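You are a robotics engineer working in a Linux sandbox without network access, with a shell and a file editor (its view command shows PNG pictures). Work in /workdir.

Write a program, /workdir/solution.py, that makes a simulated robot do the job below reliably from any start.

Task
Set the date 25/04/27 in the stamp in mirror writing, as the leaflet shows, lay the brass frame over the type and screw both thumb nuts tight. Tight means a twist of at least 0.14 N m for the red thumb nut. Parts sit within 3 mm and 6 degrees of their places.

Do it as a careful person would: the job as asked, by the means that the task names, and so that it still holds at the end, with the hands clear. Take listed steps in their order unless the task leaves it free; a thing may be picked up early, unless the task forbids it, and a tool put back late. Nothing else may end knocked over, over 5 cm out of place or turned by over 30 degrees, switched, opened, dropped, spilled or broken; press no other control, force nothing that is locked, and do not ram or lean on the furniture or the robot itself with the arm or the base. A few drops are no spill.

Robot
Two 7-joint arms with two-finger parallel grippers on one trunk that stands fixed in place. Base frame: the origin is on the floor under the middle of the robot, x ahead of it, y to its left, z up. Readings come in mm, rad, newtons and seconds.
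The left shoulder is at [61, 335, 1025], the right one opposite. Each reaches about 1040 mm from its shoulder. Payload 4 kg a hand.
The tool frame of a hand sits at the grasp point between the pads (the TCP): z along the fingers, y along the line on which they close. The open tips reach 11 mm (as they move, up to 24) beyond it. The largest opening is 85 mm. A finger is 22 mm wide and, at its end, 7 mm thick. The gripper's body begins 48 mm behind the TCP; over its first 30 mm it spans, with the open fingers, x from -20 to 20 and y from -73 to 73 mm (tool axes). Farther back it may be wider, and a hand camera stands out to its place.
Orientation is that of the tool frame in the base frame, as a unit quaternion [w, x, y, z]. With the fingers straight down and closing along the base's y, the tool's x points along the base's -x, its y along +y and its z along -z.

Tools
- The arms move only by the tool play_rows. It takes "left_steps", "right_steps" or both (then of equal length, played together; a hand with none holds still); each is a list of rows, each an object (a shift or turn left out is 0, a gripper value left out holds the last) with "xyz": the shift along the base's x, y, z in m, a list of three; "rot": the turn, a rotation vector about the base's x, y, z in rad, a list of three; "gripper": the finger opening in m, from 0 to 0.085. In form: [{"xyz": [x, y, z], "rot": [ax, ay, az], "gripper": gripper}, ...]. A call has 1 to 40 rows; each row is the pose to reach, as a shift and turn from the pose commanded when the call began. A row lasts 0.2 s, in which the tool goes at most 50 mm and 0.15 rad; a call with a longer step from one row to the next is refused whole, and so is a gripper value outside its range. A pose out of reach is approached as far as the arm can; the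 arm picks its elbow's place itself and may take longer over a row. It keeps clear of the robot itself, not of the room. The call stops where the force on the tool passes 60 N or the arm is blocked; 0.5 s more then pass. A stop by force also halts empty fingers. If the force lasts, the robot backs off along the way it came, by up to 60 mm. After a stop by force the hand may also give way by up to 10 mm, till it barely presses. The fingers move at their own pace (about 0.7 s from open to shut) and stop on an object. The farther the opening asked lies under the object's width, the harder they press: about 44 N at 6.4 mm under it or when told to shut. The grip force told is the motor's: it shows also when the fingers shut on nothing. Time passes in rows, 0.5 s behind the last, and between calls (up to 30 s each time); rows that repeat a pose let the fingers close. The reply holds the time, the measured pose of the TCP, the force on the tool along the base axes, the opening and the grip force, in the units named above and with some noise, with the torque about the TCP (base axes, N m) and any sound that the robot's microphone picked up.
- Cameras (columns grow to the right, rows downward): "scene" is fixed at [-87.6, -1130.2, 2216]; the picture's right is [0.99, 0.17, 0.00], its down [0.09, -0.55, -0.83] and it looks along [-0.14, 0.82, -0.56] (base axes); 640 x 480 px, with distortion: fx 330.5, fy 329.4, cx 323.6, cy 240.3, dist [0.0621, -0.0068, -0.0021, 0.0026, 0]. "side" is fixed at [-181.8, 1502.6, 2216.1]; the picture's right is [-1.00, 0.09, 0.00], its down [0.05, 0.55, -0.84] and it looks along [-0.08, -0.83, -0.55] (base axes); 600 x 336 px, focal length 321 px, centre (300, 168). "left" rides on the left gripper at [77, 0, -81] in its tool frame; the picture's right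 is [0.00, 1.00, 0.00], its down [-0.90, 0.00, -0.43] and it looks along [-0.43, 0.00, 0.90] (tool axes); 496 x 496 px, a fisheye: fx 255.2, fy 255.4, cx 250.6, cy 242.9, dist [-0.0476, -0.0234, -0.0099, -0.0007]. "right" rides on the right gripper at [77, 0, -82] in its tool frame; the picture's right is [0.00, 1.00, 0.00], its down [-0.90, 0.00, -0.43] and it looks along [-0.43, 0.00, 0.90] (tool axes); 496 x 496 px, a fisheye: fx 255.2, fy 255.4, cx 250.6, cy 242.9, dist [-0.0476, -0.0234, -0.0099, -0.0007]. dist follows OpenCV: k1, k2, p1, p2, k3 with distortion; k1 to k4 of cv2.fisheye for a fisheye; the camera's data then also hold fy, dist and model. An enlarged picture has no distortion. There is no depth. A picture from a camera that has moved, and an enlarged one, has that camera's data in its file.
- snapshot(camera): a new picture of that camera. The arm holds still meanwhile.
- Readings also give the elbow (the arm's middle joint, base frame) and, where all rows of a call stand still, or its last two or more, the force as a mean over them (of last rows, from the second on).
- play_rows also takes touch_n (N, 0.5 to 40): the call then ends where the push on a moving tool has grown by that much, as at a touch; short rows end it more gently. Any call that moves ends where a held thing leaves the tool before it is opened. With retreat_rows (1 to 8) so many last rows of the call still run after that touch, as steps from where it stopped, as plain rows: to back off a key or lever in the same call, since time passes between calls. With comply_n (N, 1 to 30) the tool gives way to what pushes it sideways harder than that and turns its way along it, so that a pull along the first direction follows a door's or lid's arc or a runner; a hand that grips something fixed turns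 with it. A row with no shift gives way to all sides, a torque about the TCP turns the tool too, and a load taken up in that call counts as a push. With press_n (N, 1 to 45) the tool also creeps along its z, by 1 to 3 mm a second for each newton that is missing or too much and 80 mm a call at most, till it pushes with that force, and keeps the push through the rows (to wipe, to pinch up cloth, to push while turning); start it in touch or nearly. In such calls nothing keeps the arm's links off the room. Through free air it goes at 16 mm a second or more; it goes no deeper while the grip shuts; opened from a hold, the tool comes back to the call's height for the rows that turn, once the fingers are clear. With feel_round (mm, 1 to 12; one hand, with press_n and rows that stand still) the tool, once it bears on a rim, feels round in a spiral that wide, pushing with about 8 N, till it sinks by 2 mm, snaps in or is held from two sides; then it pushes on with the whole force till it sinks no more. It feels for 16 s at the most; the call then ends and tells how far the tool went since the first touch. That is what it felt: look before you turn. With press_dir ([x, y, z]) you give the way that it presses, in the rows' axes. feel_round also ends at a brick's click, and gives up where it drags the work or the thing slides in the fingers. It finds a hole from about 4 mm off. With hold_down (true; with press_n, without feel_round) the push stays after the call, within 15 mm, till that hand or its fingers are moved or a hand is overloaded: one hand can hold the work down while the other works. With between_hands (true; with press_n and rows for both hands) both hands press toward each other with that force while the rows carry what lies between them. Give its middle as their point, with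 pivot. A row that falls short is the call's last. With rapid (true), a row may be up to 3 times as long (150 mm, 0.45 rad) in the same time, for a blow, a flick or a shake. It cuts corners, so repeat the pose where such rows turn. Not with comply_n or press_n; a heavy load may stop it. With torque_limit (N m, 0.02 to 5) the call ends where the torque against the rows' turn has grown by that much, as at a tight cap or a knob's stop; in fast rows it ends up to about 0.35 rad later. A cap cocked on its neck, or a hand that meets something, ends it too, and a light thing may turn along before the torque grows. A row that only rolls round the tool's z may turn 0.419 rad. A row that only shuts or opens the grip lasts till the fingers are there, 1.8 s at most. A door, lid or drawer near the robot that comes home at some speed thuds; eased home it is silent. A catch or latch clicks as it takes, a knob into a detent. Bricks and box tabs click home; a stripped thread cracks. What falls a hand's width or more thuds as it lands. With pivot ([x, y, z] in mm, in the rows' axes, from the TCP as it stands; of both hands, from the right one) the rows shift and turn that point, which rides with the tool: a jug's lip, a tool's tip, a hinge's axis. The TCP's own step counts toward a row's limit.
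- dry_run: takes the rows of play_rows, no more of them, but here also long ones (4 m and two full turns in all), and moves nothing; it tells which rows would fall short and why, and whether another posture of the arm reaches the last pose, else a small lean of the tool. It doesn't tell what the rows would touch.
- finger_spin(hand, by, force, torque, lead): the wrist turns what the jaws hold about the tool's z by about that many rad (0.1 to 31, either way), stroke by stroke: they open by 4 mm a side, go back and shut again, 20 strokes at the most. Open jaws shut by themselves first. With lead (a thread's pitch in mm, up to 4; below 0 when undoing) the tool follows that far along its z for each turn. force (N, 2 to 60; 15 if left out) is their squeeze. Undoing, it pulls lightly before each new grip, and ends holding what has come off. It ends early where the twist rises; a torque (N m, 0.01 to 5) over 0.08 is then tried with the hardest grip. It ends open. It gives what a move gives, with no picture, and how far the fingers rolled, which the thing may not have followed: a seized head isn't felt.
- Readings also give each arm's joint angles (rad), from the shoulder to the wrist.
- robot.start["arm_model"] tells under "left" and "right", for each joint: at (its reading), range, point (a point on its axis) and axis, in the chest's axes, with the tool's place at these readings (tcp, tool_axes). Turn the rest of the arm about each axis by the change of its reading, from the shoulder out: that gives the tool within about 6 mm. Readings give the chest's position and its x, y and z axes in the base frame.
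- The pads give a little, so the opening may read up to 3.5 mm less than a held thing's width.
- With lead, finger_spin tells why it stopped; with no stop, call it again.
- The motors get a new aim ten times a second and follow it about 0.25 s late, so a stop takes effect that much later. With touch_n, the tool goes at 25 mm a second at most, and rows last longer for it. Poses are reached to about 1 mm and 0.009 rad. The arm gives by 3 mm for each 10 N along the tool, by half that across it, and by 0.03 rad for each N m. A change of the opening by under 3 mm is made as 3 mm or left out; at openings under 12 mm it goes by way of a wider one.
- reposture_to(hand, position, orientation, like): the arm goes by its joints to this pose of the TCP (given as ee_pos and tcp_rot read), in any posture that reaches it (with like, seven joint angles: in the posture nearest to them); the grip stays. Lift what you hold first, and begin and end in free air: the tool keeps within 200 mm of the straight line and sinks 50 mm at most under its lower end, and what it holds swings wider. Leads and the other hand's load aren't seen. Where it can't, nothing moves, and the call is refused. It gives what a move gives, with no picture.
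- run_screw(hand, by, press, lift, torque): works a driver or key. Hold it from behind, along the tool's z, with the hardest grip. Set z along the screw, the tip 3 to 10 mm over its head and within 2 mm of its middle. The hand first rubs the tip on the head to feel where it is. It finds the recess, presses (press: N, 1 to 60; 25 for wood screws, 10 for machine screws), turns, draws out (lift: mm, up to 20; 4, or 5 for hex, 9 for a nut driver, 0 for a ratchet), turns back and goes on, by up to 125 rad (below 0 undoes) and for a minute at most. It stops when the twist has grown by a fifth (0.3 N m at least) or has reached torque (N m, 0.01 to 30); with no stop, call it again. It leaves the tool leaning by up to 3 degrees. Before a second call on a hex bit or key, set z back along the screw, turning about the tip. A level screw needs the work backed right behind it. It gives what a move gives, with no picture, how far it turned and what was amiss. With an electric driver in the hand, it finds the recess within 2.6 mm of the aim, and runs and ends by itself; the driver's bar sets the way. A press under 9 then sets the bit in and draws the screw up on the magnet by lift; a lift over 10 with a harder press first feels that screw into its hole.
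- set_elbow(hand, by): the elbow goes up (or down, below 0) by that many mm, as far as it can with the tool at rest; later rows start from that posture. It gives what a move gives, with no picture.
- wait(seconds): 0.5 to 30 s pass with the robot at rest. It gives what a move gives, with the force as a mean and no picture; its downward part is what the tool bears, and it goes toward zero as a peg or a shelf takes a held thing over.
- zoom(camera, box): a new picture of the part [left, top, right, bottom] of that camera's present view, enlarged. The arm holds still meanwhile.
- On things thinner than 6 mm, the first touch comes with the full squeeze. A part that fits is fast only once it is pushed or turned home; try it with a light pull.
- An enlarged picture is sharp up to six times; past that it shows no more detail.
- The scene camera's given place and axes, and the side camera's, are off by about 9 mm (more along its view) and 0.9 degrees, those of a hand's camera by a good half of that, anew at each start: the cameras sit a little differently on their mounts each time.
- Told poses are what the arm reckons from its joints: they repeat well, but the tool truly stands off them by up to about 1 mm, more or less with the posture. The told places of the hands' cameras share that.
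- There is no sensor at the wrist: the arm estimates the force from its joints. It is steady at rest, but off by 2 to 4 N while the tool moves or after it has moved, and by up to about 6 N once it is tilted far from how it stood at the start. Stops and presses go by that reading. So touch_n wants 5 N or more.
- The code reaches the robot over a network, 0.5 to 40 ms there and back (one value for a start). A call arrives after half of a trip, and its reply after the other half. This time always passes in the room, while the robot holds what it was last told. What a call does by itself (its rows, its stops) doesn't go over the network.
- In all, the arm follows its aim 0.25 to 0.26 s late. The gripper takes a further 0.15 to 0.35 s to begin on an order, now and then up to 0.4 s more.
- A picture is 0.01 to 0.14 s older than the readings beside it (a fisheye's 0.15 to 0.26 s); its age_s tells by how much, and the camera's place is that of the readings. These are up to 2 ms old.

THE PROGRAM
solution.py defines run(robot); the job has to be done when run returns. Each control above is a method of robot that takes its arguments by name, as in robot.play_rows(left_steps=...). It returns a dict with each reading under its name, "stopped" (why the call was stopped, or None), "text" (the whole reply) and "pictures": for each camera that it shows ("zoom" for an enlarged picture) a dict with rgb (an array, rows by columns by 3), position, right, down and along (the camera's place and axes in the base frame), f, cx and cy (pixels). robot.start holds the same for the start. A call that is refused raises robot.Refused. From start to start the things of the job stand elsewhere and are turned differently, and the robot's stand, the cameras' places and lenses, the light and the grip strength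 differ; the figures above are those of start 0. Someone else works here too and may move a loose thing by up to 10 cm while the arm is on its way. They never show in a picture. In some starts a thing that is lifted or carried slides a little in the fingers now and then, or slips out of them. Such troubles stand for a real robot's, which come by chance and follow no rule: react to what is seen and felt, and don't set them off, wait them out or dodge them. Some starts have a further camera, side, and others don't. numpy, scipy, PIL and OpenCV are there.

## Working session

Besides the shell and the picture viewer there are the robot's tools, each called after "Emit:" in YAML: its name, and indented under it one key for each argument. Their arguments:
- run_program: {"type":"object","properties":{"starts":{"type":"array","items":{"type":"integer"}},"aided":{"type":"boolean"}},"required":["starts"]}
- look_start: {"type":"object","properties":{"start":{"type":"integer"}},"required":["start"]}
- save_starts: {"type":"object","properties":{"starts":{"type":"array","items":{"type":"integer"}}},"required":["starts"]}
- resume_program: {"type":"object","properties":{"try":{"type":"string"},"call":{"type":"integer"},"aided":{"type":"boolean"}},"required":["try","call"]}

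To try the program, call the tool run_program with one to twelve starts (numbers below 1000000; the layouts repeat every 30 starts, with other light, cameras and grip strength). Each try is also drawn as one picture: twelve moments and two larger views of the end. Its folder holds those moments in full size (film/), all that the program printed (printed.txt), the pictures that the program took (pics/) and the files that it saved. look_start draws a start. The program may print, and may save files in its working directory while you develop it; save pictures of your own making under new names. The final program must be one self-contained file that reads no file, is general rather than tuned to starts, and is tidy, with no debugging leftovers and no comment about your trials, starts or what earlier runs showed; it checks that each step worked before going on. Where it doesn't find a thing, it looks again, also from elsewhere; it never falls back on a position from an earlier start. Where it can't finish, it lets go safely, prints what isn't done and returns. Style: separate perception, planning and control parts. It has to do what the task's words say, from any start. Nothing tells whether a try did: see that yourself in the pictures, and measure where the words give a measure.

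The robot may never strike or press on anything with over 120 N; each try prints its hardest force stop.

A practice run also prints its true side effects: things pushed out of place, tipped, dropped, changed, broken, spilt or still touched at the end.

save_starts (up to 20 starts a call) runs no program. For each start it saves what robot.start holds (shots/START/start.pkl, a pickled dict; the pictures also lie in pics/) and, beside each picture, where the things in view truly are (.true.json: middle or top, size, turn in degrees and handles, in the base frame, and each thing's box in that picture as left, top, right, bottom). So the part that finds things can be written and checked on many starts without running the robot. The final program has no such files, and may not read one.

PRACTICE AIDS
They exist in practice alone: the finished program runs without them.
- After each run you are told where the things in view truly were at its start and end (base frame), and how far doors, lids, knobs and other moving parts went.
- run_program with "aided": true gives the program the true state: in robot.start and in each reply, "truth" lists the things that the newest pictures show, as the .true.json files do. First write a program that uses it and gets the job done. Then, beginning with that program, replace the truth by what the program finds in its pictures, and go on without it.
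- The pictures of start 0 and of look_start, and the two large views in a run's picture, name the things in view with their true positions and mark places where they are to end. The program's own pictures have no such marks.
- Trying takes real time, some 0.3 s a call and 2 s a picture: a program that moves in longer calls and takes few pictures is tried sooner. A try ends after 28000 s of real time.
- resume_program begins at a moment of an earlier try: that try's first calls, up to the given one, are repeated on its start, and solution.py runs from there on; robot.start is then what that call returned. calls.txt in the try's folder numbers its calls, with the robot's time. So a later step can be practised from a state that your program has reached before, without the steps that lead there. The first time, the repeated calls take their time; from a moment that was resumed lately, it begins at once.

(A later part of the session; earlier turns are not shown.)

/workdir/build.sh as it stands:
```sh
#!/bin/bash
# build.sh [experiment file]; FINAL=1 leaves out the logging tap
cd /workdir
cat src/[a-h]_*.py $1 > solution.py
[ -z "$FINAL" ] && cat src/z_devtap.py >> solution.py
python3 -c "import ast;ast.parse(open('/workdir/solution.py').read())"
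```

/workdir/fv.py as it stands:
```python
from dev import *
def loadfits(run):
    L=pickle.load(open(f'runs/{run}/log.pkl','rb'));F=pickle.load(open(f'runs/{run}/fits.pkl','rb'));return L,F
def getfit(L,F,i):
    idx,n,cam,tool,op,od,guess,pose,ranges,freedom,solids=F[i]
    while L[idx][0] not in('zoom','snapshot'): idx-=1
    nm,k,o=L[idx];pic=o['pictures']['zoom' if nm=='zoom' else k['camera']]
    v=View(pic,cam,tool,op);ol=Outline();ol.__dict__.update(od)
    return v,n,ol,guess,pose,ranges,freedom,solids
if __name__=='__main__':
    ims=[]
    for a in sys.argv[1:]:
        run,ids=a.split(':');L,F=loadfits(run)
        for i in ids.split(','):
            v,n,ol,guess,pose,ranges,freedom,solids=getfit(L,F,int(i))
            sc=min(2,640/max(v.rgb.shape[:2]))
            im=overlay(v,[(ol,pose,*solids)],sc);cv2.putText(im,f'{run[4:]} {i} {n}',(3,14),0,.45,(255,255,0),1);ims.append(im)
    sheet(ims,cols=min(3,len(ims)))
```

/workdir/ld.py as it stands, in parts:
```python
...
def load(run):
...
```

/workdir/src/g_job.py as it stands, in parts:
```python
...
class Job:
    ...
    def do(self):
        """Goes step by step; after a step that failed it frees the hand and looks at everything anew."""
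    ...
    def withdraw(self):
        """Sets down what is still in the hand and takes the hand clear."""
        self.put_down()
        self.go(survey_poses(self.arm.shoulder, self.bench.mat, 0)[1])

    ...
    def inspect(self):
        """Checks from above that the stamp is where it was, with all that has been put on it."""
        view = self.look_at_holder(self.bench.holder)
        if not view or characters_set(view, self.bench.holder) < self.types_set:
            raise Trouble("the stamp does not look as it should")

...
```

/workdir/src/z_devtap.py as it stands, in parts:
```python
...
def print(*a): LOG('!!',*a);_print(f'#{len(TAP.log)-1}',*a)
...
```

```bash
cd /workdir && cat src/f_control.py; sed -n 1,270p src/g_job.py
```

```text
# ======================================================================================
# Control: one arm, its fingers and its camera
# ======================================================================================

class Arm:
    def __init__(self, robot, side):
        self.robot, self.side = robot, side
        self.reading = robot.start
        self.lens = robot.start["pictures"][side]
        self.shoulder = shoulder_of(robot.start, side)
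        self.mount = np.linalg.inv(self.tool) @ told_camera(self.lens)
        self.told_mount = self.mount
        self.aim = self.tool

    # ---- readings

    def read(self, name):
        return self.reading[f"{self.side}_{name}"]

    @property
    def tool(self):
        w, x, y, z = self.read("tcp_rot")
        return make_pose(self.read("ee_pos"), Rotation.from_quat([x, y, z, w]).as_matrix())

    @property
    def opening(self):
        return self.read("gripper_width")

    @property
    def squeeze(self):
        return self.read("gripper_force")

    @property
    def twist(self):
        return self.read("ft_torque")[2]

    @property
    def push(self):
        return self.read("wrist_force")[2]

    @property
    def winding(self):
        """How far the last joint has turned the tool from the middle of its range, about the upward axis."""
        return self.read("joint angles")[6] * (1 if self.side == "right" else -1)

    # ---- pictures

    def view_of(self, picture):
        rotation = told_camera(picture)[:3, :3] @ self.told_mount[:3, :3].T
        tool = make_pose(self.tool[:3, 3], rotation)
        return View(picture, tool @ self.mount, tool, self.opening)

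    def calibrate(self):
        """Measures how the camera sits on the hand; tells whether that worked."""
        self.mount = self.told_mount
        views = [self.zoom(transform(self.tool, box_corners((-22, side * 30, -36), (22, side * 60, 22))))
                 for side in (-1, 1)]
        fit = fit_fingers(views)
        if fit.quality > 0.8:
            self.mount = np.linalg.inv(fit.pose) @ views[0].camera
        return fit.quality > 0.8

    def snapshot(self):
        return self.view_of(self.robot.snapshot(camera=self.side)["pictures"][self.side])

    def zoom(self, points):
        """An enlarged picture that shows these points."""
        box = zoom_box(self.lens, self.tool @ self.mount, np.array(points))
        return self.view_of(self.robot.zoom(camera=self.side, box=box)["pictures"]["zoom"])

    # ---- motion

    def play(self, poses, fingers=None, **options):
        """Plays the poses as one call's rows and tells why the arm stopped early, or None.

        Rows count from the commanded pose, which `aim` keeps track of. `fingers` maps rows to openings.
        """
        start = self.aim
        rows = [{"xyz": ((pose[:3, 3] - start[:3, 3]) / 1000).tolist(),
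                 "rot": turn_vector(pose[:3, :3] @ start[:3, :3].T).tolist()} for pose in poses]
        for row, opening in (fingers or {}).items():
            rows[row]["gripper"] = float(opening) / 1000
        self.reading = self.robot.play_rows(**{f"{self.side}_steps": rows}, **options)
        stopped = self.reading["stopped"]
        if not stopped:
            self.aim = poses[-1]
        elif "row's line" in self.reading["text"]:
            way = poses[-1][:3, 3] - start[:3, 3]
            self.aim = shifted(start, way * ((self.tool - start)[:3, 3] @ way) / (way @ way))
        else:
            self.aim = self.tool
        return stopped

    def follow(self, waypoints, opening=None, pace=40.0, rest=2, **options):
        """Goes straight from waypoint to waypoint and rests at the last, so that pictures are true."""
        here, winding, poses = self.aim, self.winding, []
        for there in waypoints:
            leg, winding = plan_leg(self.shoulder, here, there, winding, pace)
            poses += leg + [there]
            here = there
        for part in split_path(self.aim, poses[:-1] + [here] * rest):
            stopped = self.play(part, None if opening is None else {0: opening}, **options)
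            if stopped:
                return stopped
            opening = None
        return None

    def move(self, *waypoints, **options):
        """A move through free air; where it ends shows how well the commanded pose is known."""
        for _ in range(3):
            stopped = self.follow(waypoints, **options)
            if stopped:
                raise Trouble(f"the arm was stopped: {stopped}")
            error = difference(self.aim, self.tool)
            if np.linalg.norm(error[:3]) < 2.5 and np.linalg.norm(error[3:]) < 0.025:
                self.aim = self.aim @ nudge(0.15 * error)
                return
            self.aim, waypoints = self.tool, waypoints[-1:]
        raise Trouble("the arm did not get to its goal")

    def lower(self, goal, beyond, force=7.0, pace=1.5):
        """Sinks straight down on this pose and a little beyond; tells how high over it the tool stopped."""
        waypoints = [at_height(goal, self.aim[2, 3] - 1), shifted(goal, -beyond * UP)]
        self.follow(waypoints, pace=pace, rest=0, touch_n=force)
        return self.tool[2, 3] - goal[2, 3]

    def set_fingers(self, opening):
        self.play([self.aim], {0: opening})


# ======================================================================================
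# The job's steps
# ======================================================================================

# Searches as (ranges, freedom): for a stamp that should not have moved, and for one that may have.
STAMP_NEAR = ([2, 2, 0, 0, 0, 0], [2, 2, 0.3, 0, 0, 0.004])
STAMP_FAR = ([9, 9, 0, 0, 0, 0.06], [5, 5, 0.3, 0, 0, 0.05])
# Sideways offsets for renewed tries at a fit, in the holder's axes.
PROBES = [(0, 0), (0, 0), (0.5, 0), (-0.5, 0), (0, 0.5), (0, -0.5), (1, 0), (-1, 0), (0, 1), (0, -1)]
SNUG_TWIST, TIGHT_TWIST = 0.095, 0.205       # N m; the job asks for 0.14
HOLD_DOWN = 15.0          # N; this push on a nut keeps the holder from turning along
CORNER_LEVER = 0.011      # m; times the squeeze, the twist at which a nut's corners force the pads apart


class Kind:
    """A kind of part and how it is held. `freedom` tells how well its pose between the fingers is known."""

    def __init__(self, name, body, widths, opening, outline=None, freedom=None):
        self.name, self.body, self.widths, self.opening = name, body, widths, opening
        self.outline, self.freedom = outline, freedom

    def fits(self, opening):
        return self.widths[0] < opening < self.widths[1]


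TYPES = {character: Kind(f"type '{character}'", TYPE_BODY, (14.5, 18.5), 26.0, type_outline(character),
                         [1, 0.2, 0.3, 0.002, 0.005, 0.003]) for character in DATE}
A_FRAME = Kind("frame", FRAME_BODY, (33.0, 38.0), 46.0, FRAME, [1, 0.5, 0.5, 0.01, 0.02, 0.01])
A_NUT = Kind("nut", NUT_BODY, (17.0, 22.5), 28.0, NUT, [1, 0.3, 0.3, 0, 0, 0])
A_HOLDER = Kind("holder", None, (34.0, 50.0), 50.0)


class Job:
    def __init__(self, robot):
        self.robot = robot
        self.arm = self.bench = self.survey = None
        self.mishap = np.eye(4)             # where the hand was when a step last failed
        self.load = self.held = None        # the kind of part in the hand, and its pose there
        self.surveys = 0
        self.types_set, self.frame_laid, self.tight = 0, False, False
        self.nuts_on, self.nuts_down = set(), set()     # as ends of the holder, 1 and -1
        self.twists, self.presses = {1: 0.0, -1: 0.0}, {1: 9.0, -1: 9.0}

    # ---- the whole job

    def do(self):
        """Goes step by step; after a step that failed it frees the hand and looks at everything anew."""
        self.take_position()
        failures = 0
        while not self.tight:
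            try:
                if failures or not self.surveys:
                    self.put_down()
                    self.look_round()
                    self.bring_holder_near()
                self.next_step()
                failures = 0
            except (Trouble, self.robot.Refused) as trouble:
                failures, self.mishap = failures + 1, self.arm.tool
                if failures == 6 or self.surveys > 20:
                    raise
                print(f"Looking again: {trouble}.")

    def next_step(self):
        if self.types_set < len(DATE):
            self.set_type()
        elif not self.frame_laid:
            self.lay_frame()
        elif self.nuts_on - self.nuts_down:
            self.run_nut_down(max(self.nuts_on - self.nuts_down))
        elif len(self.nuts_on) < 2:
            self.put_nut_on(max({1, -1} - self.nuts_on))
        else:
            self.tighten()

    def undone(self):
        steps = [(self.types_set == len(DATE), f"setting the characters {DATE[self.types_set:]}"),
                 (self.frame_laid, "laying the frame"), (len(self.nuts_on) == 2, "putting on both nuts"),
                 (self.tight, "tightening the nuts")]
        return [name for done, name in steps if not done]

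    def withdraw(self):
        """Sets down what is still in the hand and takes the hand clear."""
        self.put_down()
        self.go(survey_poses(self.arm.shoulder, self.bench.mat, 0)[1])

    # ---- moving and handling

    def go(self, goal, opening=None, **options):
        """Travels over the things to this pose; a hand that leans far keeps higher."""
        arm = self.arm
        lean = max(lean_of(goal), lean_of(arm.aim))
        height = self.bench.table + TRAVEL_HEIGHT + 80 * max(0.0, lean - 0.5)
        arm.move(*travel_path(arm.shoulder, arm.aim, goal, height), opening=opening, **options)

    def go_look(self, pose, back, height):
        tool = tool_pose(transform(pose, [back, 0, height]), yaw_of(pose))
        self.go(within_reach(self.arm.shoulder, tool), FULL_OPENING)

    def holds(self):
        return self.load.fits(self.arm.opening)

    def grasp(self, kind, grip, part):
        self.arm.move(grip, pace=5.0, rest=1, touch_n=14.0)
        self.arm.set_fingers(0.0)
        self.load, self.held = kind, centred(np.linalg.inv(self.arm.tool) @ part)
        if not self.holds():
            width = self.arm.opening
            self.release()
            raise Trouble(f"the fingers shut to {width} mm instead of on the {kind.name}")

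    def release(self):
        self.arm.set_fingers(max(self.load.opening, self.arm.opening + 6))
        self.load = self.held = None

    def tool_for(self, part):
        return part @ np.linalg.inv(self.held)

    def set_down(self, part):
        """Lowers the load to this pose by touch and lets go."""
        goal = self.tool_for(part)
        self.go(shifted(goal, GRIP_LIFT * UP))
        for _ in range(3):
            if self.arm.lower(goal, 2.0, pace=2.0) < 5:
                break
        self.release()

    def set_aside(self, keep_free=()):
        """Puts the load down on the nearest free place of the table, and tells its pose there."""
        arm, bench, body = self.arm, self.bench, self.load.body
        here = level_pose([*(arm.tool @ self.held)[:2, 3], 0], yaw_and_lean(arm.tool)[0])
        for _, part in ways_down(body, self.held, arm.opening, bench.table):
            place = bench.free_place(body, here @ part, self.held, self.load.opening, keep_free)
            if place is not None:
                self.set_down(place)
                return place
        raise Trouble(f"there is no place to set the {self.load.name} down")

    def put_down(self):
        """Frees the hand: the frame goes back to its rest, a smaller part to a free place. Tells where."""
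        if self.load is None or not self.holds():
            self.load = self.held = None
            return None
        if self.load.body is not FRAME_BODY or self.bench.rest is None:
            return self.set_aside()
        place = facing(self.bench.rest, yaw_of(self.arm.tool @ self.held))
        place = at_height(place, self.bench.table + REST_HEIGHT + FRAME_THICKNESS)
        self.set_down(place)
        return place

    # ---- parts that have fallen

    def recover(self, kind, first=()):
        """Looks for a part, first at these places, and handles it until it stands in order; tells its pose then."""
        bench, survey = self.bench, self.survey
        if kind is A_FRAME:
            seen = [place for height in (12.0, 35.0, 55.0) for place in survey.frames(height, 0.25)[:1]]
        else:
            seen = survey.lumps(self.solids())
        for place in [*first, *seen, *bench.hiding_places(kind.body, self.mishap)]:
            pose = self.examine(kind.body, place)
            if pose is not None:
                break
        else:
            raise Trouble(f"the {kind.name} is not to be found")
        for _ in range(7):
            if bench.in_order(kind.body, pose, self.solids()):
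                return level_pose(pose[:3, 3], yaw_of(pose))
            print(f"Putting the {kind.name} right.")
            self.pick_stray(kind, pose)
            place = self.put_down()
            pose = None if place is None else self.examine(kind.body, self.middle_of(kind.body, place))
            if pose is None:
                break
        raise Trouble(f"the {kind.name} does not stay as it was set down")

    def middle_of(self, body, pose):
        return level_pose(transform(pose, body.middle), yaw_of(pose if body is FRAME_BODY else self.bench.mat))

    def examine(self, body, place):
        """The pose of a part near this place, from pictures taken from three sides; None if there is none."""
        bench, corner = self.bench, np.array([*body.half, 0])
        taken = [transform(pose, TYPE_BODY.middle) for pose in [pose for _, pose in bench.types] + [
            bench.holder @ type_seat(index) for index in range(self.types_set)]]
        taken += [transform(pose, NUT_BODY.middle) for pose in bench.nuts + [
            bench.holder @ nut_seat(end) for end in self.nuts_on]]
        for _ in range(2):
            views = []
            for tool in bench.close_poses(place):
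                self.go(tool, FULL_OPENING)
                views.append(self.arm.zoom(transform(place, box_corners(-corner, corner))).tinted(self.survey.gain))
            poses = find_body(views, body, place, self.solids(), taken * (body is not FRAME_BODY))
            pose = next((pose for pose in poses if bench.admits(body, pose, self.stamp())), None)
            if pose is None or np.abs(difference(place, self.middle_of(body, pose))[:3]).max() < 13:
                break
            place = self.middle_of(body, pose)
        return pose

    def pick_stray(self, kind, pose):
        grip, held, width = self.bench.stray_grip(kind.body, pose, self.solids())
        self.go(grip @ make_pose(-GRIP_LIFT * UP), width + 10)
        self.grasp(Kind(kind.name, kind.body, (width - 4, width + 2), width + 10), grip, pose)
        self.held = held

    # ---- finding the things

    def take_position(self):
        """Finds the mat, parks the arm that is farther from it and calibrates the other's camera."""
        arms = [Arm(self.robot, side) for side in ("left", "right")]
        views = [arm.view_of(arm.lens) for arm in arms]
        for spin in (0.7, -1.4, None):
            mat = find_mat(views)
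            if mat is not None:
                break
            if spin is None:
                raise Trouble("the mat is not to be seen")
            for arm in arms:
                arm.move(tool_pose(arm.aim[:3, 3], yaw_and_lean(arm.aim)[0] + spin))
                views.append(arm.snapshot())
        arm, idle = sorted(arms, key=lambda arm: np.linalg.norm(arm.shoulder - mat[:3, 3]))
        self.arm, self.bench = arm, Bench(mat, arm.shoulder)
        idle.move(*parking_path(idle.shoulder, idle.tool, mat))
        for pose in survey_poses(arm.shoulder, mat, 0):
            self.go(pose)
            if arm.calibrate():
                return
        raise Trouble("the hand's camera does not show the fingers clearly")

    def stamp(self):
        return stamp_outline(self.types_set, self.frame_laid, self.nuts_on)

    def solids(self):
        return self.bench.solids(self.stamp())

    def look_round(self):
        """Looks over the whole table and finds every part anew."""
        arm, bench, views = self.arm, self.bench, []
        self.surveys += 1
        for pose in survey_poses(arm.shoulder, bench.mat, self.surveys - 1):
            self.go(pose, FULL_OPENING)
            views.append(arm.snapshot())
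        survey = self.survey = Survey(views, bench.mat)
        if not self.find_stamp() and (self.types_set < len(DATE) or self.frame_laid):   # else the frame may hide it
            raise Trouble("the holder is not to be seen")
        holder = [(bench.holder, [((-104, -22, -HOLDER_HEIGHT), (104, 22, THREAD_START))])]
        bench.rack, bench.types, bench.nuts = next(iter(survey.racks()), None), [], survey.nuts(holder)
        bench.frame = None if self.frame_laid else next(iter(survey.frames()), None)
        bench.rest = next(iter(survey.rests(holder)), bench.frame if bench.rest is None else bench.rest)

    def find_stamp(self):
        """Finds the holder, and sees whether the frame has got into place meanwhile."""
        bench, survey, was_laid = self.bench, self.survey, self.frame_laid
        known = [] if bench.holder is None else [bench.holder]
        options = [] if self.nuts_on else [(False, guess) for guess in survey.holders() + known]
        if self.types_set == len(DATE):
            options = [(True, guess) for guess in survey.frames(HOLDER_HEIGHT + FRAME_SEAT)] + options
        for self.frame_laid, guess in options:
            guess = at_height(guess, bench.table + HOLDER_HEIGHT)
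            if self.look_at_holder(facing(guess, yaw_of(bench.holder)) if known else guess):
                return True
        self.frame_laid = was_laid
        return False

    def look_at_holder(self, guess):
        """Measures the holder, and with it the table's height. Returns the picture if the holder is there."""
        bench, (ranges, freedom) = self.bench, STAMP_FAR
        self.go_look(guess, 0, 85)
        view = self.arm.zoom(transform(guess, box_corners((-116, -32, 0), (116, 32, 20))))
        fit = measure(view, self.stamp(), guess, ranges, freedom)
        freedom = [5, 5, 0.3 if self.types_set else 3, 0, 0, 0.05]
```

```bash
cd /workdir && sed -n 270,600p src/g_job.py; cat src/z_devtap.py
```

```text
        freedom = [5, 5, 0.3 if self.types_set else 3, 0, 0, 0.05]
        fit = measure(view, self.stamp(), fit.pose, np.divide(ranges, 4), freedom)
        if not fit.good:
            return None
        bench.holder = fit.pose
        bench.mat = at_height(bench.mat, fit.pose[2, 3] - HOLDER_HEIGHT)
        return view

    def inspect(self):
        """Checks from above that the stamp is where it was, with all that has been put on it."""
        view = self.look_at_holder(self.bench.holder)
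        if not view or characters_set(view, self.bench.holder) < self.types_set:
            raise Trouble("the stamp does not look as it should")

    def track_stamp(self, view):
        solids = [(view.tool @ self.held, self.load.outline.boxes)] if self.load else []
        fit = track(view, self.stamp(), self.bench.holder, STAMP_NEAR, STAMP_FAR, solids)
        if not fit.good:
            raise Trouble("the holder is no longer where it was")
        self.bench.holder = fit.pose

    def track_load(self, view):
        if not self.holds():
            raise Trouble(f"the {self.load.name} is no longer in the hand")
        fit = track_held(view, self.load.outline, view.tool @ self.held, self.load.freedom)
        if not fit.good:
            raise Trouble(f"the {self.load.name} does not sit in the hand as it did")
        self.held = np.linalg.inv(view.tool) @ fit.pose

    def hover(self, seat, lift, low, high):
        """Holds the load over its seat and measures it in a picture of this box round the seat."""
        goal = self.tool_for(shifted(self.bench.holder @ seat, lift * UP))
        self.go(goal, **({"touch_n": 14.0} if distance(goal, self.arm.aim) < 6 else {}))
        view = self.arm.zoom(transform(self.bench.holder @ seat, box_corners(low, (*high, lift))))
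        self.track_load(view)
        return view

    # ---- making the holder workable

    def bring_holder_near(self):
        bench = self.bench
        for _ in range(3):
            if bench.holder_workable():
                return
            spot, in_way = bench.holder_spot()
            for nut in in_way:
                self.shift_nut(nut, [(spot, HOLDER_HALF)])
            if in_way:
                self.inspect()
            self.carry_holder(spot)
            if not self.look_at_holder(spot):
                raise Trouble("the holder is not where it was set down")

    def carry_holder(self, spot):
        arm, bench = self.arm, self.bench
        grip = reachable_grip(arm.shoulder, bench.holder[:3, 3] - 22 * UP, yaw_of(bench.holder), 44.0, rise=22.0)
        self.go(shifted(grip, GRIP_LIFT * UP), 66.0)
        self.track_stamp(arm.zoom(transform(bench.holder, box_corners((-110, -28, 0), (20, 28, 20)))))
        lift = bench.lift_between(bench.holder, spot) * UP
        self.grasp(A_HOLDER, grip, bench.holder)
        goal = finger_pose(spot[:3, 3] - 22 * UP, yaw_of(spot), 44.0)
        try:
            arm.move(within_reach(arm.shoulder, shifted(grip, lift), 0.0), shifted(goal, lift), pace=10.0)
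        finally:
            arm.lower(at_height(arm.aim, goal[2, 3]), 6.0, force=10.0, pace=2.5)
            self.release()

    # ---- the types

    def set_type(self):
        arm, bench = self.arm, self.bench
        character, seat = DATE[self.types_set], type_seat(self.types_set)
        if not bench.types:
            self.read_rack()
            self.find_missing_types()
        self.pick_type(character)
        self.insert_type(seat)
        self.go(shifted(arm.aim, 35 * UP))
        view = arm.zoom(transform(bench.holder @ seat, box_corners((-40, -22, -FACE_SEAT), (14, 22, 0))))
        if not shows_character(view, bench.holder @ seat, character):
            raise Trouble("the type does not sit in its pocket")
        self.types_set += 1

    def read_rack(self):
        bench = self.bench
        if bench.rack is None:
            raise Trouble("the rack is not to be seen")
        faces = at_height(bench.rack, bench.table + RACK_FLOOR + TYPE_HEIGHT)
        self.go_look(faces, 50, 130)
        views = [self.arm.zoom(transform(faces, box_corners((side * 125, -60, 0), (side * -10, 60, 0))))
                 for side in (-1, 1)]
        bench.types = read_types(views, faces, RACK_HALF)

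    def find_missing_types(self):
        """Any type that is still needed and is not in the rack may be in the way, so it is fetched first."""
        bench = self.bench
        for _ in range(4):
            missing = Counter(DATE[self.types_set:]) - Counter(character for character, _ in bench.types)
            if not missing:
                return
            face = self.recover(TYPES[min(missing)])
            self.go_look(face, 50, 70)
            view = self.arm.zoom(transform(face, box_corners((-25, -25, 0), (25, 25, 0))))
            bench.types += read_types([view], face, (18, 18))[:1]
        raise Trouble("not all the characters are to be seen")

    def pick_type(self, character):
        arm, bench, kind = self.arm, self.bench, TYPES[character]
        guess = max((pose for name, pose in bench.types if name == character),
                    key=lambda pose: pose[2, 3] < bench.table + TYPE_HEIGHT + 4)    # first what is not in the rack
        bench.types = [(name, pose) for name, pose in bench.types if pose is not guess]
        self.go(shifted(self.type_grip(guess), 23 * UP), 30.0)
        view = arm.zoom(transform(guess, box_corners((-16, -20, -TYPE_HEIGHT), (16, 20, 0))))
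        fit = measure(view, kind.outline, guess, [4, 4, 0, 0, 0, 0.1], [3, 3, 0.3, 0, 0, 0.1])
        if not fit.good or not shows_character(view, fit.pose, character):
            self.recover(kind, [self.middle_of(TYPE_BODY, guess)])
            raise Trouble(f"the {kind.name} did not stand as it should")
        self.grasp(kind, self.type_grip(fit.pose), fit.pose)

    def type_grip(self, pose):
        return reachable_grip(self.arm.shoulder, transform(pose, [-2.5, 0, -15.5]), yaw_of(pose), 2 * STEM_HALF[1])

    def insert_type(self, seat):
        self.track_stamp(self.hover(seat, TYPE_HEIGHT + 6, (-50, -24, -FACE_SEAT), (14, 24)))
        for probe in PROBES:
            self.track_stamp(self.hover(seat, POCKET_DEPTH + 7, (-45, -22, -FACE_SEAT), (11, 22)))
            goal = self.tool_for(self.bench.holder @ seat @ make_pose([*probe, 0]))
            if self.arm.lower(goal, 2.0) < POCKET_DEPTH - 5:
                return self.release()
        raise Trouble("the type does not go into its pocket")

    # ---- the frame

    def lay_frame(self):
        """The frame hides the holder, so that is measured first and then only checked through the window."""
        arm, bench, seat = self.arm, self.bench, make_pose(FRAME_SEAT * UP)
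        for _ in range(2):
            if bench.frame is None or bench.rest is None or distance(bench.frame, bench.rest) > 10:
                bench.frame = None
                bench.frame = facing(self.recover(A_FRAME), yaw_of(bench.mat))
            self.inspect()
            if self.pick_frame():
                break
        else:
            raise Trouble("the frame does not lie as it should")
        clear = FACE_SEAT - FRAME_SEAT + FRAME_THICKNESS
        self.hover(seat, clear + 14, (-112, -26, 0), (30, 26))
        for probe in PROBES:
            view = self.hover(seat, clear + 5, (-108, -24, 0), (30, 24))
            if sum(shows_character(view, bench.holder @ type_seat(index), DATE[index]) for index in range(3, 8)) < 3:
                raise Trouble("the holder is no longer where it was")
            goal = self.tool_for(bench.holder @ seat @ make_pose([*probe, 0]))
            lowest = bench.holder[2, 3] + 1.0 + tip_length(2 * FRAME_HALF[1])       # the tips stay over the holder
            if arm.lower(at_height(goal, max(goal[2, 3], lowest)), 0.0) < 4:
                self.release()
                self.frame_laid = True
                return self.inspect()
        raise Trouble("the frame does not go over the types")

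    def pick_frame(self):
        arm, bench = self.arm, self.bench
        guess, bench.frame = bench.frame, None
        self.go(shifted(bench.frame_grip(guess), 50 * UP), FRAME_OPENING)
        view = arm.zoom(transform(guess, box_corners((-116, -28, 0), (60, 28, 0))))
        fit = locate(view, FRAME, guess, [9, 5, 0, 0, 0, 0.05], [5, 5, 0.7, 0, 0, 0.05])
        if not fit.good or not bench.in_order(FRAME_BODY, fit.pose, self.solids()):
            return False
        self.grasp(A_FRAME, bench.frame_grip(fit.pose), fit.pose)
        return True

    # ---- the nuts

    def pick_nut(self, guess, grip):
        arm, bench = self.arm, self.bench
        bench.nuts = [other for other in bench.nuts if other is not guess]
        if grip is not None:
            self.go(shifted(grip, 26 * UP), NUT_OPENING)
            nut = level_pose(guess[:3, 3], yaw_and_lean(grip)[0])
            view = arm.zoom(transform(nut, box_corners((-24, -24, -NUT_HEIGHT), (24, 24, 0))))
            fit = locate(view, NUT, nut, [11, 11, 0, 0, 0, 0], [5, 5, 0.3, 0, 0, 0])
            if fit.good and colour_match([view.tinted(self.survey.gain)], NUT_BODY, fit.pose)[1].sum() > 0:
                return self.grasp(A_NUT, shifted(grip, (fit.pose - nut)[:3, 3]), fit.pose)
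        self.recover(A_NUT, [guess])
        raise Trouble("the nut did not lie as it should")

    def shift_nut(self, nut, keep_free=()):
        """Moves a nut to a free place within easy reach."""
        bench = self.bench
        self.pick_nut(nut, bench.nut_grip(nut))
        bench.nuts.append(self.set_aside(keep_free))
        return bench.nuts[-1]

    def put_nut_on(self, end):
        arm, bench = self.arm, self.bench
        if len(bench.nuts) + len(self.nuts_on) < 2:
            bench.nuts.append(self.recover(A_NUT))
        nut = min(bench.nuts, key=lambda nut: distance(nut, bench.stud(end)))
        if bench.nut_grip(nut, upright=True) is None:
            nut = self.shift_nut(nut)
        self.pick_nut(nut, bench.nut_grip(nut, upright=True))
        seat = nut_seat(end, THREAD_START) @ level_pose([0, 0, 0], bench.stroke_yaw(end) - yaw_of(bench.holder))
        for probe in PROBES:
            view = self.hover(seat, 28, (-45, -24, FRAME_SEAT - THREAD_START), (14, 24))
            self.track_stamp(view)
            stud = measure(view, STUD, bench.stud(end), [1, 1, 0, 0, 0, 0], [0.6, 0.6, 0, 0, 0, 0],
                           [(view.tool @ self.held, NUT.boxes)])
            goal = self.tool_for(bench.holder @ seat @ make_pose([*probe, 0]))
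            goal = shifted(goal, (stud.pose - bench.stud(end))[:3, 3] * stud.good)
            arm.follow([shifted(goal, 10 * UP)], pace=5.0, rest=0, touch_n=12.0)
            if arm.lower(goal, 3.0, pace=1.0) < 2:
                self.release()
                self.nuts_on.add(end)
                return
        raise Trouble("the nut does not go onto its stud")

    def look_at_nut(self, end, swing=0.0):
        """Measures how far a nut stands over the frame. The holder may have turned along by up to `swing`."""
        arm, bench = self.arm, self.bench
        yaw = bench.stroke_yaw(end)
        self.go(shifted(stroke_pose(bench.stud(end), yaw, 0.0), 18 * UP), STROKE_OPENING)
        seat = nut_seat(end) @ level_pose([0, 0, 0], yaw - yaw_of(bench.holder))
        view = arm.zoom(transform(bench.holder @ seat, box_corners((-50, -24, -NUT_HEIGHT), (22, 24, 6))))
        guess = at_height(bench.holder, bench.table + HOLDER_HEIGHT)
        bench.holder = follow_turn(view, self.stamp(), guess, nut_seat(end), -swing)
        self.track_stamp(view)
        gap = nut_gap(view, bench.holder @ seat)
        if gap is None:
            self.nuts_on.discard(end)
            self.nuts_down.discard(end)
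            self.twists[end] = 0.0
            raise Trouble("the nut is not on its stud")
        arm.move(stroke_pose(bench.stud(end), bench.stroke_yaw(end), 0.0), pace=5.0, rest=1, touch_n=14.0)
        return gap

    def stroke(self, end, start, stop, press):
        """Takes the nut and turns it, aiming `press` mm too low so that the holder stays put.

        Tells the twist at the end and how much push was lacking. Twist and push are what goes when the
        fingers open, as long as the hand stays still then and the tips have not slid down onto the frame.
        """
        arm, stud, yaw = self.arm, self.bench.stud(end), self.bench.stroke_yaw(end)
        back = angles(wrap(yaw_and_lean(arm.aim)[0] - yaw), start)
        stopped = arm.play([stroke_pose(stud, yaw, angle) for angle in [*back, start, start]], {-1: 0.0})
        level, narrow = arm.tool[2, 3], arm.opening
        if not stopped and A_NUT.fits(narrow):
            stopped = arm.play([stroke_pose(stud, yaw, angle, press) for angle in [start, *angles(start, stop)]])
        tool, width, squeeze, twist, push = arm.tool, arm.opening, arm.squeeze, arm.twist, arm.push
        arm.set_fingers(STROKE_OPENING)
        if stopped or not A_NUT.fits(width):
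            raise Trouble("the fingers did not get hold of the nut")
        if level - tool[2, 3] > 3.5:
            return 0.0, -3.0
        if np.linalg.norm((arm.tool - tool)[:3, 3]) > 0.8:
            return 0.0, 0.0
        twist, push = twist - arm.twist, push - arm.push
        if width > narrow + 0.55 and twist > 0.1:
            twist = max(twist, CORNER_LEVER * squeeze)
        return twist, min(HOLD_DOWN, 0.47 * squeeze) - push

    def run_nut_down(self, end):
        """Runs a nut down to just over the frame; a lone tight nut would tip the frame."""
        for _ in range(6):
            strokes = int((self.look_at_nut(end) - 0.1) / THREAD_PITCH * 2 * np.pi / LONG_SWING)
            if strokes < 2:
                return self.nuts_down.add(end)
            for _ in range(min(strokes, 16)):
                if self.stroke(end, LONG_SWING / 2, -LONG_SWING / 2, 5.0)[0] > SNUG_TWIST:
                    break
        raise Trouble("the nut does not run down its thread")

    def turn_flat(self, end):
        """Turns a nut on by one of its flats, in steps that get smaller once it is snug."""
        steps = np.linspace(NUT_FLAT / 2, -NUT_FLAT / 2, 7 if self.twists[end] > SNUG_TWIST else 4)
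        self.look_at_nut(end)
        for start, stop in zip(steps, steps[1:]):
            twist, lack = self.stroke(end, start, stop, self.presses[end])
            self.presses[end] = np.clip(self.presses[end] + lack / 2, 6.0, 15.0)
            self.twists[end] = max(self.twists[end], twist)
            if twist > TIGHT_TWIST:
                break
        self.look_at_nut(end, NUT_FLAT)

    def tighten(self):
        """Tightens the nuts by turns, so that the frame stays flat. Either only adds to the other's load."""
        for end in (-1, 1) * 16:
            if self.twists[end] <= TIGHT_TWIST:
                self.turn_flat(end)
        if min(self.twists.values()) <= TIGHT_TWIST:
            raise Trouble("a nut does not get tight")
        self.inspect()
        self.tight = True


def run(robot):
    job = Job(robot)
    try:
        job.do()
    except (Trouble, robot.Refused) as trouble:
        print(f"Stopped: {trouble}. Not done: {', '.join(job.undone())}.")
    try:
        if job.bench:
            job.withdraw()
    except (Trouble, robot.Refused) as trouble:
        print(f"The hand could not be taken clear: {trouble}")


class Tap:
    """development only: logs every call and pickles the replies"""
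    def __init__(s, robot):
        s.r=robot; s.start=robot.start; s.Refused=robot.Refused; s.log=[('start',{},robot.start)]
    def __getattr__(s, name):
        f=getattr(s.r,name)
        def call(**k):
            o=f(**k); s.log.append((name,k,o))
            side='left' if 'left_steps' in k else 'right' if 'right_steps' in k else k.get('hand',getattr(s,'side','left'))
            s.side=side
            if name not in('zoom','snapshot','dry_run'):
                extra=[l for l in o['text'].split('\n') if not l.startswith(('time_s','left_','right_','chest','left joints allow','right joints allow'))]
                LOG(f"  #{len(s.log)-1} t={o['time_s']} {name} {({a:(len(b) if 'steps' in a else b) for a,b in k.items()})} p={o[side+'_ee_pos']} F={o[side+'_wrist_force']} T={o[side+'_ft_torque']} w={o[side+'_gripper_width']} g={o[side+'_gripper_force']} j={np.round(o[side+'_joint angles'],2).tolist()} {' '.join(extra)}")
            else: LOG(f"  #{len(s.log)-1} {name} {k if name!='dry_run' else o['text']}")
            return o
        return call
def show(p): return np.r_[p[:3,3],np.degrees(Rotation.from_matrix(p[:3,:3]).as_euler('xyz'))].round(2)
LINES=[];FITS=[]
def LOG(*a): LINES.append(' '.join(map(str,a)))
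_print=print
def print(*a): LOG('!!',*a);_print(f'#{len(TAP.log)-1}',*a)
def _wrap(cls,name):
    f=getattr(cls,name)
    def g(self,*a,**k):
        LOG('>',name,[x for x in a if isinstance(x,(int,float,str))])
        o=f(self,*a,**k)
        if isinstance(o,(int,float,tuple,np.floating,np.bool_)): LOG('<',name,o)
        return o
    g.__name__=name;setattr(cls,name,g)
for _n in [n for n in vars(Job) if callable(getattr(Job,n)) and n not in('__init__','go','go_look','holds','tool_for','stamp','solids','middle_of','attempt','type_grip','frame_grip','track_load','track_stamp','grasp','release')]: _wrap(Job,_n)
import copy
STATES=[]
def _keep(name):
    f=getattr(Job,name)
    def g(self,*a,**k):
        if self.arm is not None:
            A={k:v for k,v in self.arm.__dict__.items() if k not in('robot','reading','lens')}
            J={k:(v.name if isinstance(v,Kind) else v) for k,v in self.__dict__.items() if k not in('robot','arm','bench','survey')}
            STATES.append(copy.deepcopy((len(TAP.log)-1,name,[x for x in a if isinstance(x,(int,str))],A,self.bench.__dict__,J)))
        return f(self,*a,**k)
    g.__name__=name;setattr(Job,name,g)
for _n in('look_round','set_type','lay_frame','put_nut_on','run_nut_down','tighten','bring_holder_near'): _keep(_n)
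_wrap(Arm,'lower');_wrap(Arm,'calibrate')
_measure=measure
def measure(view,outline,guess,ranges,freedom,solids=()):
    f=_measure(view,outline,guess,ranges,freedom,solids)
    n=next((k for k in('FACE','FRAME','NUT','STUD','BUSH','TIP') if globals()[k] is outline),'TYPE' if any(outline is t.outline for t in TYPES.values()) else 'STAMP')
    FITS.append((len(TAP.log)-1,n,view.camera,view.tool,view.opening,outline.__dict__,guess,f.pose,ranges,freedom,solids))
    LOG(f'    fit{len(FITS)-1}',n,show(f.pose),'d',show(np.linalg.inv(guess)@f.pose),f'q={f.quality:.2f} n={f.count}')
    return f
_track_held=track_held
def track_held(view,outline,guess,freedom):
    n0=len(FITS);f=_track_held(view,outline,guess,freedom)
    if len(FITS)==n0:
        n='FRAME' if outline is FRAME else 'NUT' if outline is NUT else 'TYPE'
        FITS.append((len(TAP.log)-1,n,view.camera,view.tool,view.opening,outline.__dict__,guess,f.pose,None,freedom,()))
        LOG(f'    fit{len(FITS)-1}',n,show(f.pose),'d',show(np.linalg.inv(guess)@f.pose),f'q={f.quality:.2f} n={f.count} SLID')
    return f
_read_face=read_face
def read_face(top,grey,pixel,yaws):
    r=_read_face(top,grey,pixel,yaws)
    if len(yaws)==1: LOG('    face',r[1],round(r[0],2),show(np.linalg.inv(top.pose)@r[2])[:2])
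    return r
_run=run
def run(robot):
    import pickle,traceback
    global TAP
    np.set_printoptions(suppress=True,linewidth=200,precision=2)
    TAP=Tap(robot)
    try: globals().get('RESUME',_run)(TAP)
    except Exception: print(traceback.format_exc()[-900:])
    finally:
        pickle.dump(TAP.log,open('log.pkl','wb'));pickle.dump(STATES,open('states.pkl','wb'));pickle.dump(FITS,open('fits.pkl','wb'));open('log.txt','w').write('\n'.join(LINES))
```

```bash
cd /workdir && cat > exp/cont.py <<'EOF'

UNTIL=9
def experiment(job):
    job.surveys=0
    Job.take_position=lambda self:None
    _next=Job.next_step
    def nxt(self):
        if self.types_set+self.frame_laid+len(self.nuts_on)>=UNTIL: self.inspect();print('REACHED');self.tight=True
        else: _next(self)
    Job.next_step=nxt
    job.do();job.withdraw()
EOF
ls runs | tail -30; python3 -c "
import pickle
for s in pickle.load(open('runs/023_start13/states.pkl','rb')): print(s[0],s[1],s[2])
"; python3 mkresume.py 023_start13 183 exp/cont.py; cat exp/inject.py
```

```text
016_start81
017_start62
018_start62
019_start82
019_start83
019_start84
019_start85
019_start86
019_start87
019_start88
019_start89
020_start0
020_start1
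020_start2
020_start3
020_start6
020_start9
021_start1
021_start3
021_start6
021_start9
022_start0
022_start10
022_start12
022_start4
023_start0
023_start11
023_start13
023_start16
024_start11
5 look_round []
13 bring_holder_near []
13 set_type []
28 set_type []
40 set_type []
52 set_type []
64 set_type []
76 set_type []
88 set_type []
100 set_type []
112 lay_frame []
123 look_round []
139 bring_holder_near []
139 lay_frame []
150 look_round []
166 bring_holder_near []
166 lay_frame []
183 look_round []
195 bring_holder_near []
195 lay_frame []
201 look_round []
213 bring_holder_near []
213 lay_frame []
235 look_round []
247 bring_holder_near []
247 lay_frame []

def RESUME(robot):
    import random
    rng=random.Random(SEED+int(abs(robot.start['pictures']['left']['rgb'].astype(int).sum())))
    plan=PLAN(rng)
    def things():
        for n,k,o in reversed(robot.log):
            if o.get('truth'):
                t=o['truth'];return t['things'] if isinstance(t,dict) else t
        return []
    _hover=Job.hover
    def hover(self,seat,lift,low,high):
        arm,bench=self.arm,self.bench
        key=self.types_set+self.frame_laid+len(self.nuts_on)
        goal=self.tool_for(shifted(bench.holder@seat,lift*UP))
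        if key in plan and distance(goal,arm.aim)>6:
            plan.remove(key)
            way=travel_path(arm.shoulder,arm.aim,goal,bench.table+TRAVEL_HEIGHT)
            here,w,poses=arm.aim,arm.winding,[]
            for there in way:
                leg,w=plan_leg(arm.shoulder,here,there,w,40.0);poses+=leg+[there];here=there
            poses=poses[:34]+[poses[:34][-1]]*2
            part=split_path(arm.aim,poses)[0];row=rng.randrange(0,max(1,len(part)-3))
            arm.play(part,{row:self.load.opening+4});arm.play([arm.aim]*3);arm.set_fingers(0)
            print(f'DROP {self.load.name} {row}/{len(part)}')
        return _hover(self,seat,lift,low,high)
    Job.hover=hover
    _find=find_body
    def fb(views,body,place,solids,taken):
        P=_find(views,body,place,solids,taken);p=P[0] if P else None
        name=' type' if body is TYPE_BODY else 'nut' if body is NUT_BODY else 'clamp'
        c=place[:3,3] if p is None else transform(p,body.middle)
        T=sorted([x for x in things() if name in x['name'] and 'rack' not in x['name']],key=lambda x:np.linalg.norm(c-x['centre']))
        t=f"true {T[0]['name']} {T[0]['tilt']} e={np.linalg.norm(c-T[0]['centre']):.1f}" if T else 'true none'
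        FOUND.append((len(robot.log)-1,name,[dict(v.__dict__,lens={k:x for k,x in v.lens.items() if k!='rgb'},rgb=v.rgb.astype(np.float16)) for v in views],place,solids,taken,p,T[:1]))
        LOG('  FB',name,show(place),None if p is None else show(p),t)
        if p is not None: print(f' found tilt {np.degrees(tilt_of(p)):.0f} z {c[2]-720:.0f}',t)
        return P
    globals()['find_body']=fb
    _next=Job.next_step
    def nxt(self):
        if self.types_set+self.frame_laid+len(self.nuts_on)>=UNTIL: self.inspect();print('REACHED');self.tight=True
        else: _next(self)
    Job.next_step=nxt
    try: _run(robot)
    finally:
        import pickle;pickle.dump(FOUND,open('found.pkl','wb'))
FOUND=[]
```

Emit:
resume_program:
  try: "023_start13"
  call: 183
  aided: true

```text
start 13: the program ran to its end; ended at 670 s after 186 calls; force stops 0; side effects: none; picture: runs/025_start13/film.png
truly, at the start (base frame, mm): date stamp holder middle [410.0, -598.0, 745.0], turned -168.0 degrees; zero type middle [690.0, -219.0, 744.0], turned -124.0 degrees; two type middle [648.0, -283.0, 744.0], turned -124.0 degrees; two type middle [627.0, -314.0, 744.0], turned -124.0 degrees; four type middle [585.0, -378.0, 744.0], turned -124.0 degrees; five type middle [643.0, -188.0, 744.0], turned -124.0 degrees; seven type middle [622.0, -220.0, 744.0], turned -124.0 degrees; slash type middle [580.0, -283.0, 744.0], turned -124.0 degrees; slash type middle [559.0, -315.0, 744.0], turned -124.0 degrees; brass clamp frame middle [408.0, -425.0, 732.0], turned -137.0 degrees; red thumb nut middle [302.0, -458.0, 726.0], turned -24.0 degrees; red thumb nut middle [566.0, -476.0, 726.0], turned -32.0 degrees; drinking water tap middle [449.0, 138.0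, 807.0], turned to 0.0 degrees (shut 0.0, open 25.0); mailer leaflet middle [475.0, -821.0, 853.0], turned 45.0 degrees; frame rest middle [408.0, -425.0, 725.0], turned -137.0 degrees; date stamp leaflet middle [783.0, -520.0, 853.0], turned -134.0 degrees
truly, at the end (base frame, mm): date stamp holder middle [412.0, -600.0, 745.0], turned -168.0 degrees; zero type middle [403.0, -601.0, 760.0], turned -168.0 degrees; two type middle [456.0, -590.0, 760.0], turned -168.0 degrees; two type middle [350.0, -613.0, 760.0], turned -168.0 degrees; four type middle [420.0, -598.0, 760.0], turned -168.0 degrees; five type middle [368.0, -609.0, 760.0], turned -167.0 degrees; seven type middle [473.0, -586.0, 760.0], turned -168.0 degrees; slash type middle [438.0, -594.0, 760.0], turned -168.0 degrees; slash type middle [385.0, -605.0, 760.0], turned -168.0 degrees; brass clamp frame middle [421.0, -628.0, 737.0], turned -168.0 degrees; red thumb nut middle [302.0, -458.0, 726.0], turned -24.0 degrees; red thumb nut middle [566.0, -476.0, 726.0], turned -32.0 degrees; mailer leaflet middle [475.0, -821.0, 853.0], turned 45.0 degrees; frame rest middle [408.0, -425.0, 725.0], turned -137.0 degrees; drinking water tap middle [449.0, 138.0, 807.0], turned to 0.0 degrees (shut 0.0, open 25.0); clear tray cover middle [198.0, -1018.0, 759.0], turned -135.0 degrees
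truly, parts that move: drinking water tap turns from 0 (shut) to 25 (open) degrees: 0 at the start, 0 to 0 on the way, 0 at the end
#24 Putting the frame right.
#29 Looking again: the fingers shut to 9.9 mm instead of on the frame.
#66 Putting the frame right.
#66 Looking again: there is no room to take the fallen part.
#90 Putting the frame right.
#90 Looking again: there is no room to take the fallen part.
#126 Putting the frame right.
#126 Looking again: there is no room to take the fallen part.
#162 Putting the frame right.
#162 Looking again: there is no room to take the fallen part.
#186 Putting the frame right.
#186  ~~~~~~~~~~~~~~^^
  File "solution.py", line 2179, in g
    return f(self,*a,**k)
  File "solution.py", line 2165, in g
    o=f(self,*a,**k)
  File "solution.py", line 1973, in lay_frame
    bench.frame = facing(self.recover(A_FRAME), yaw_of(bench.mat))
                         ~~~~~~~~~~~~^^^^^^^^^
  File "solution.py", line 2165, in g
    o=f(self,*a,**k)
  File "solution.py", line 1734, in recover
    self.pick_stray(kind, pose)
    ~~~~~~~~~~~~~~~^^^^^^^^^^^^
  File "solution.py", line 2165, in g
    o=f(self,*a,**k)
  File "solution.py", line 1764, in pick_stray
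    grip, held, width = self.bench.stray_grip(kind.body, pose, self.solids())
                        ~~~~~~~~~~~~~~~~~~~~~^^^^^^^^^^^^^^^^^^^^^^^^^^^^^^^^
  File "solution.py", line 1389, in stray_grip
    raise Trouble("there is no room to take the fallen part")
<run_path>.Trouble: there is no room to take the fallen part
```

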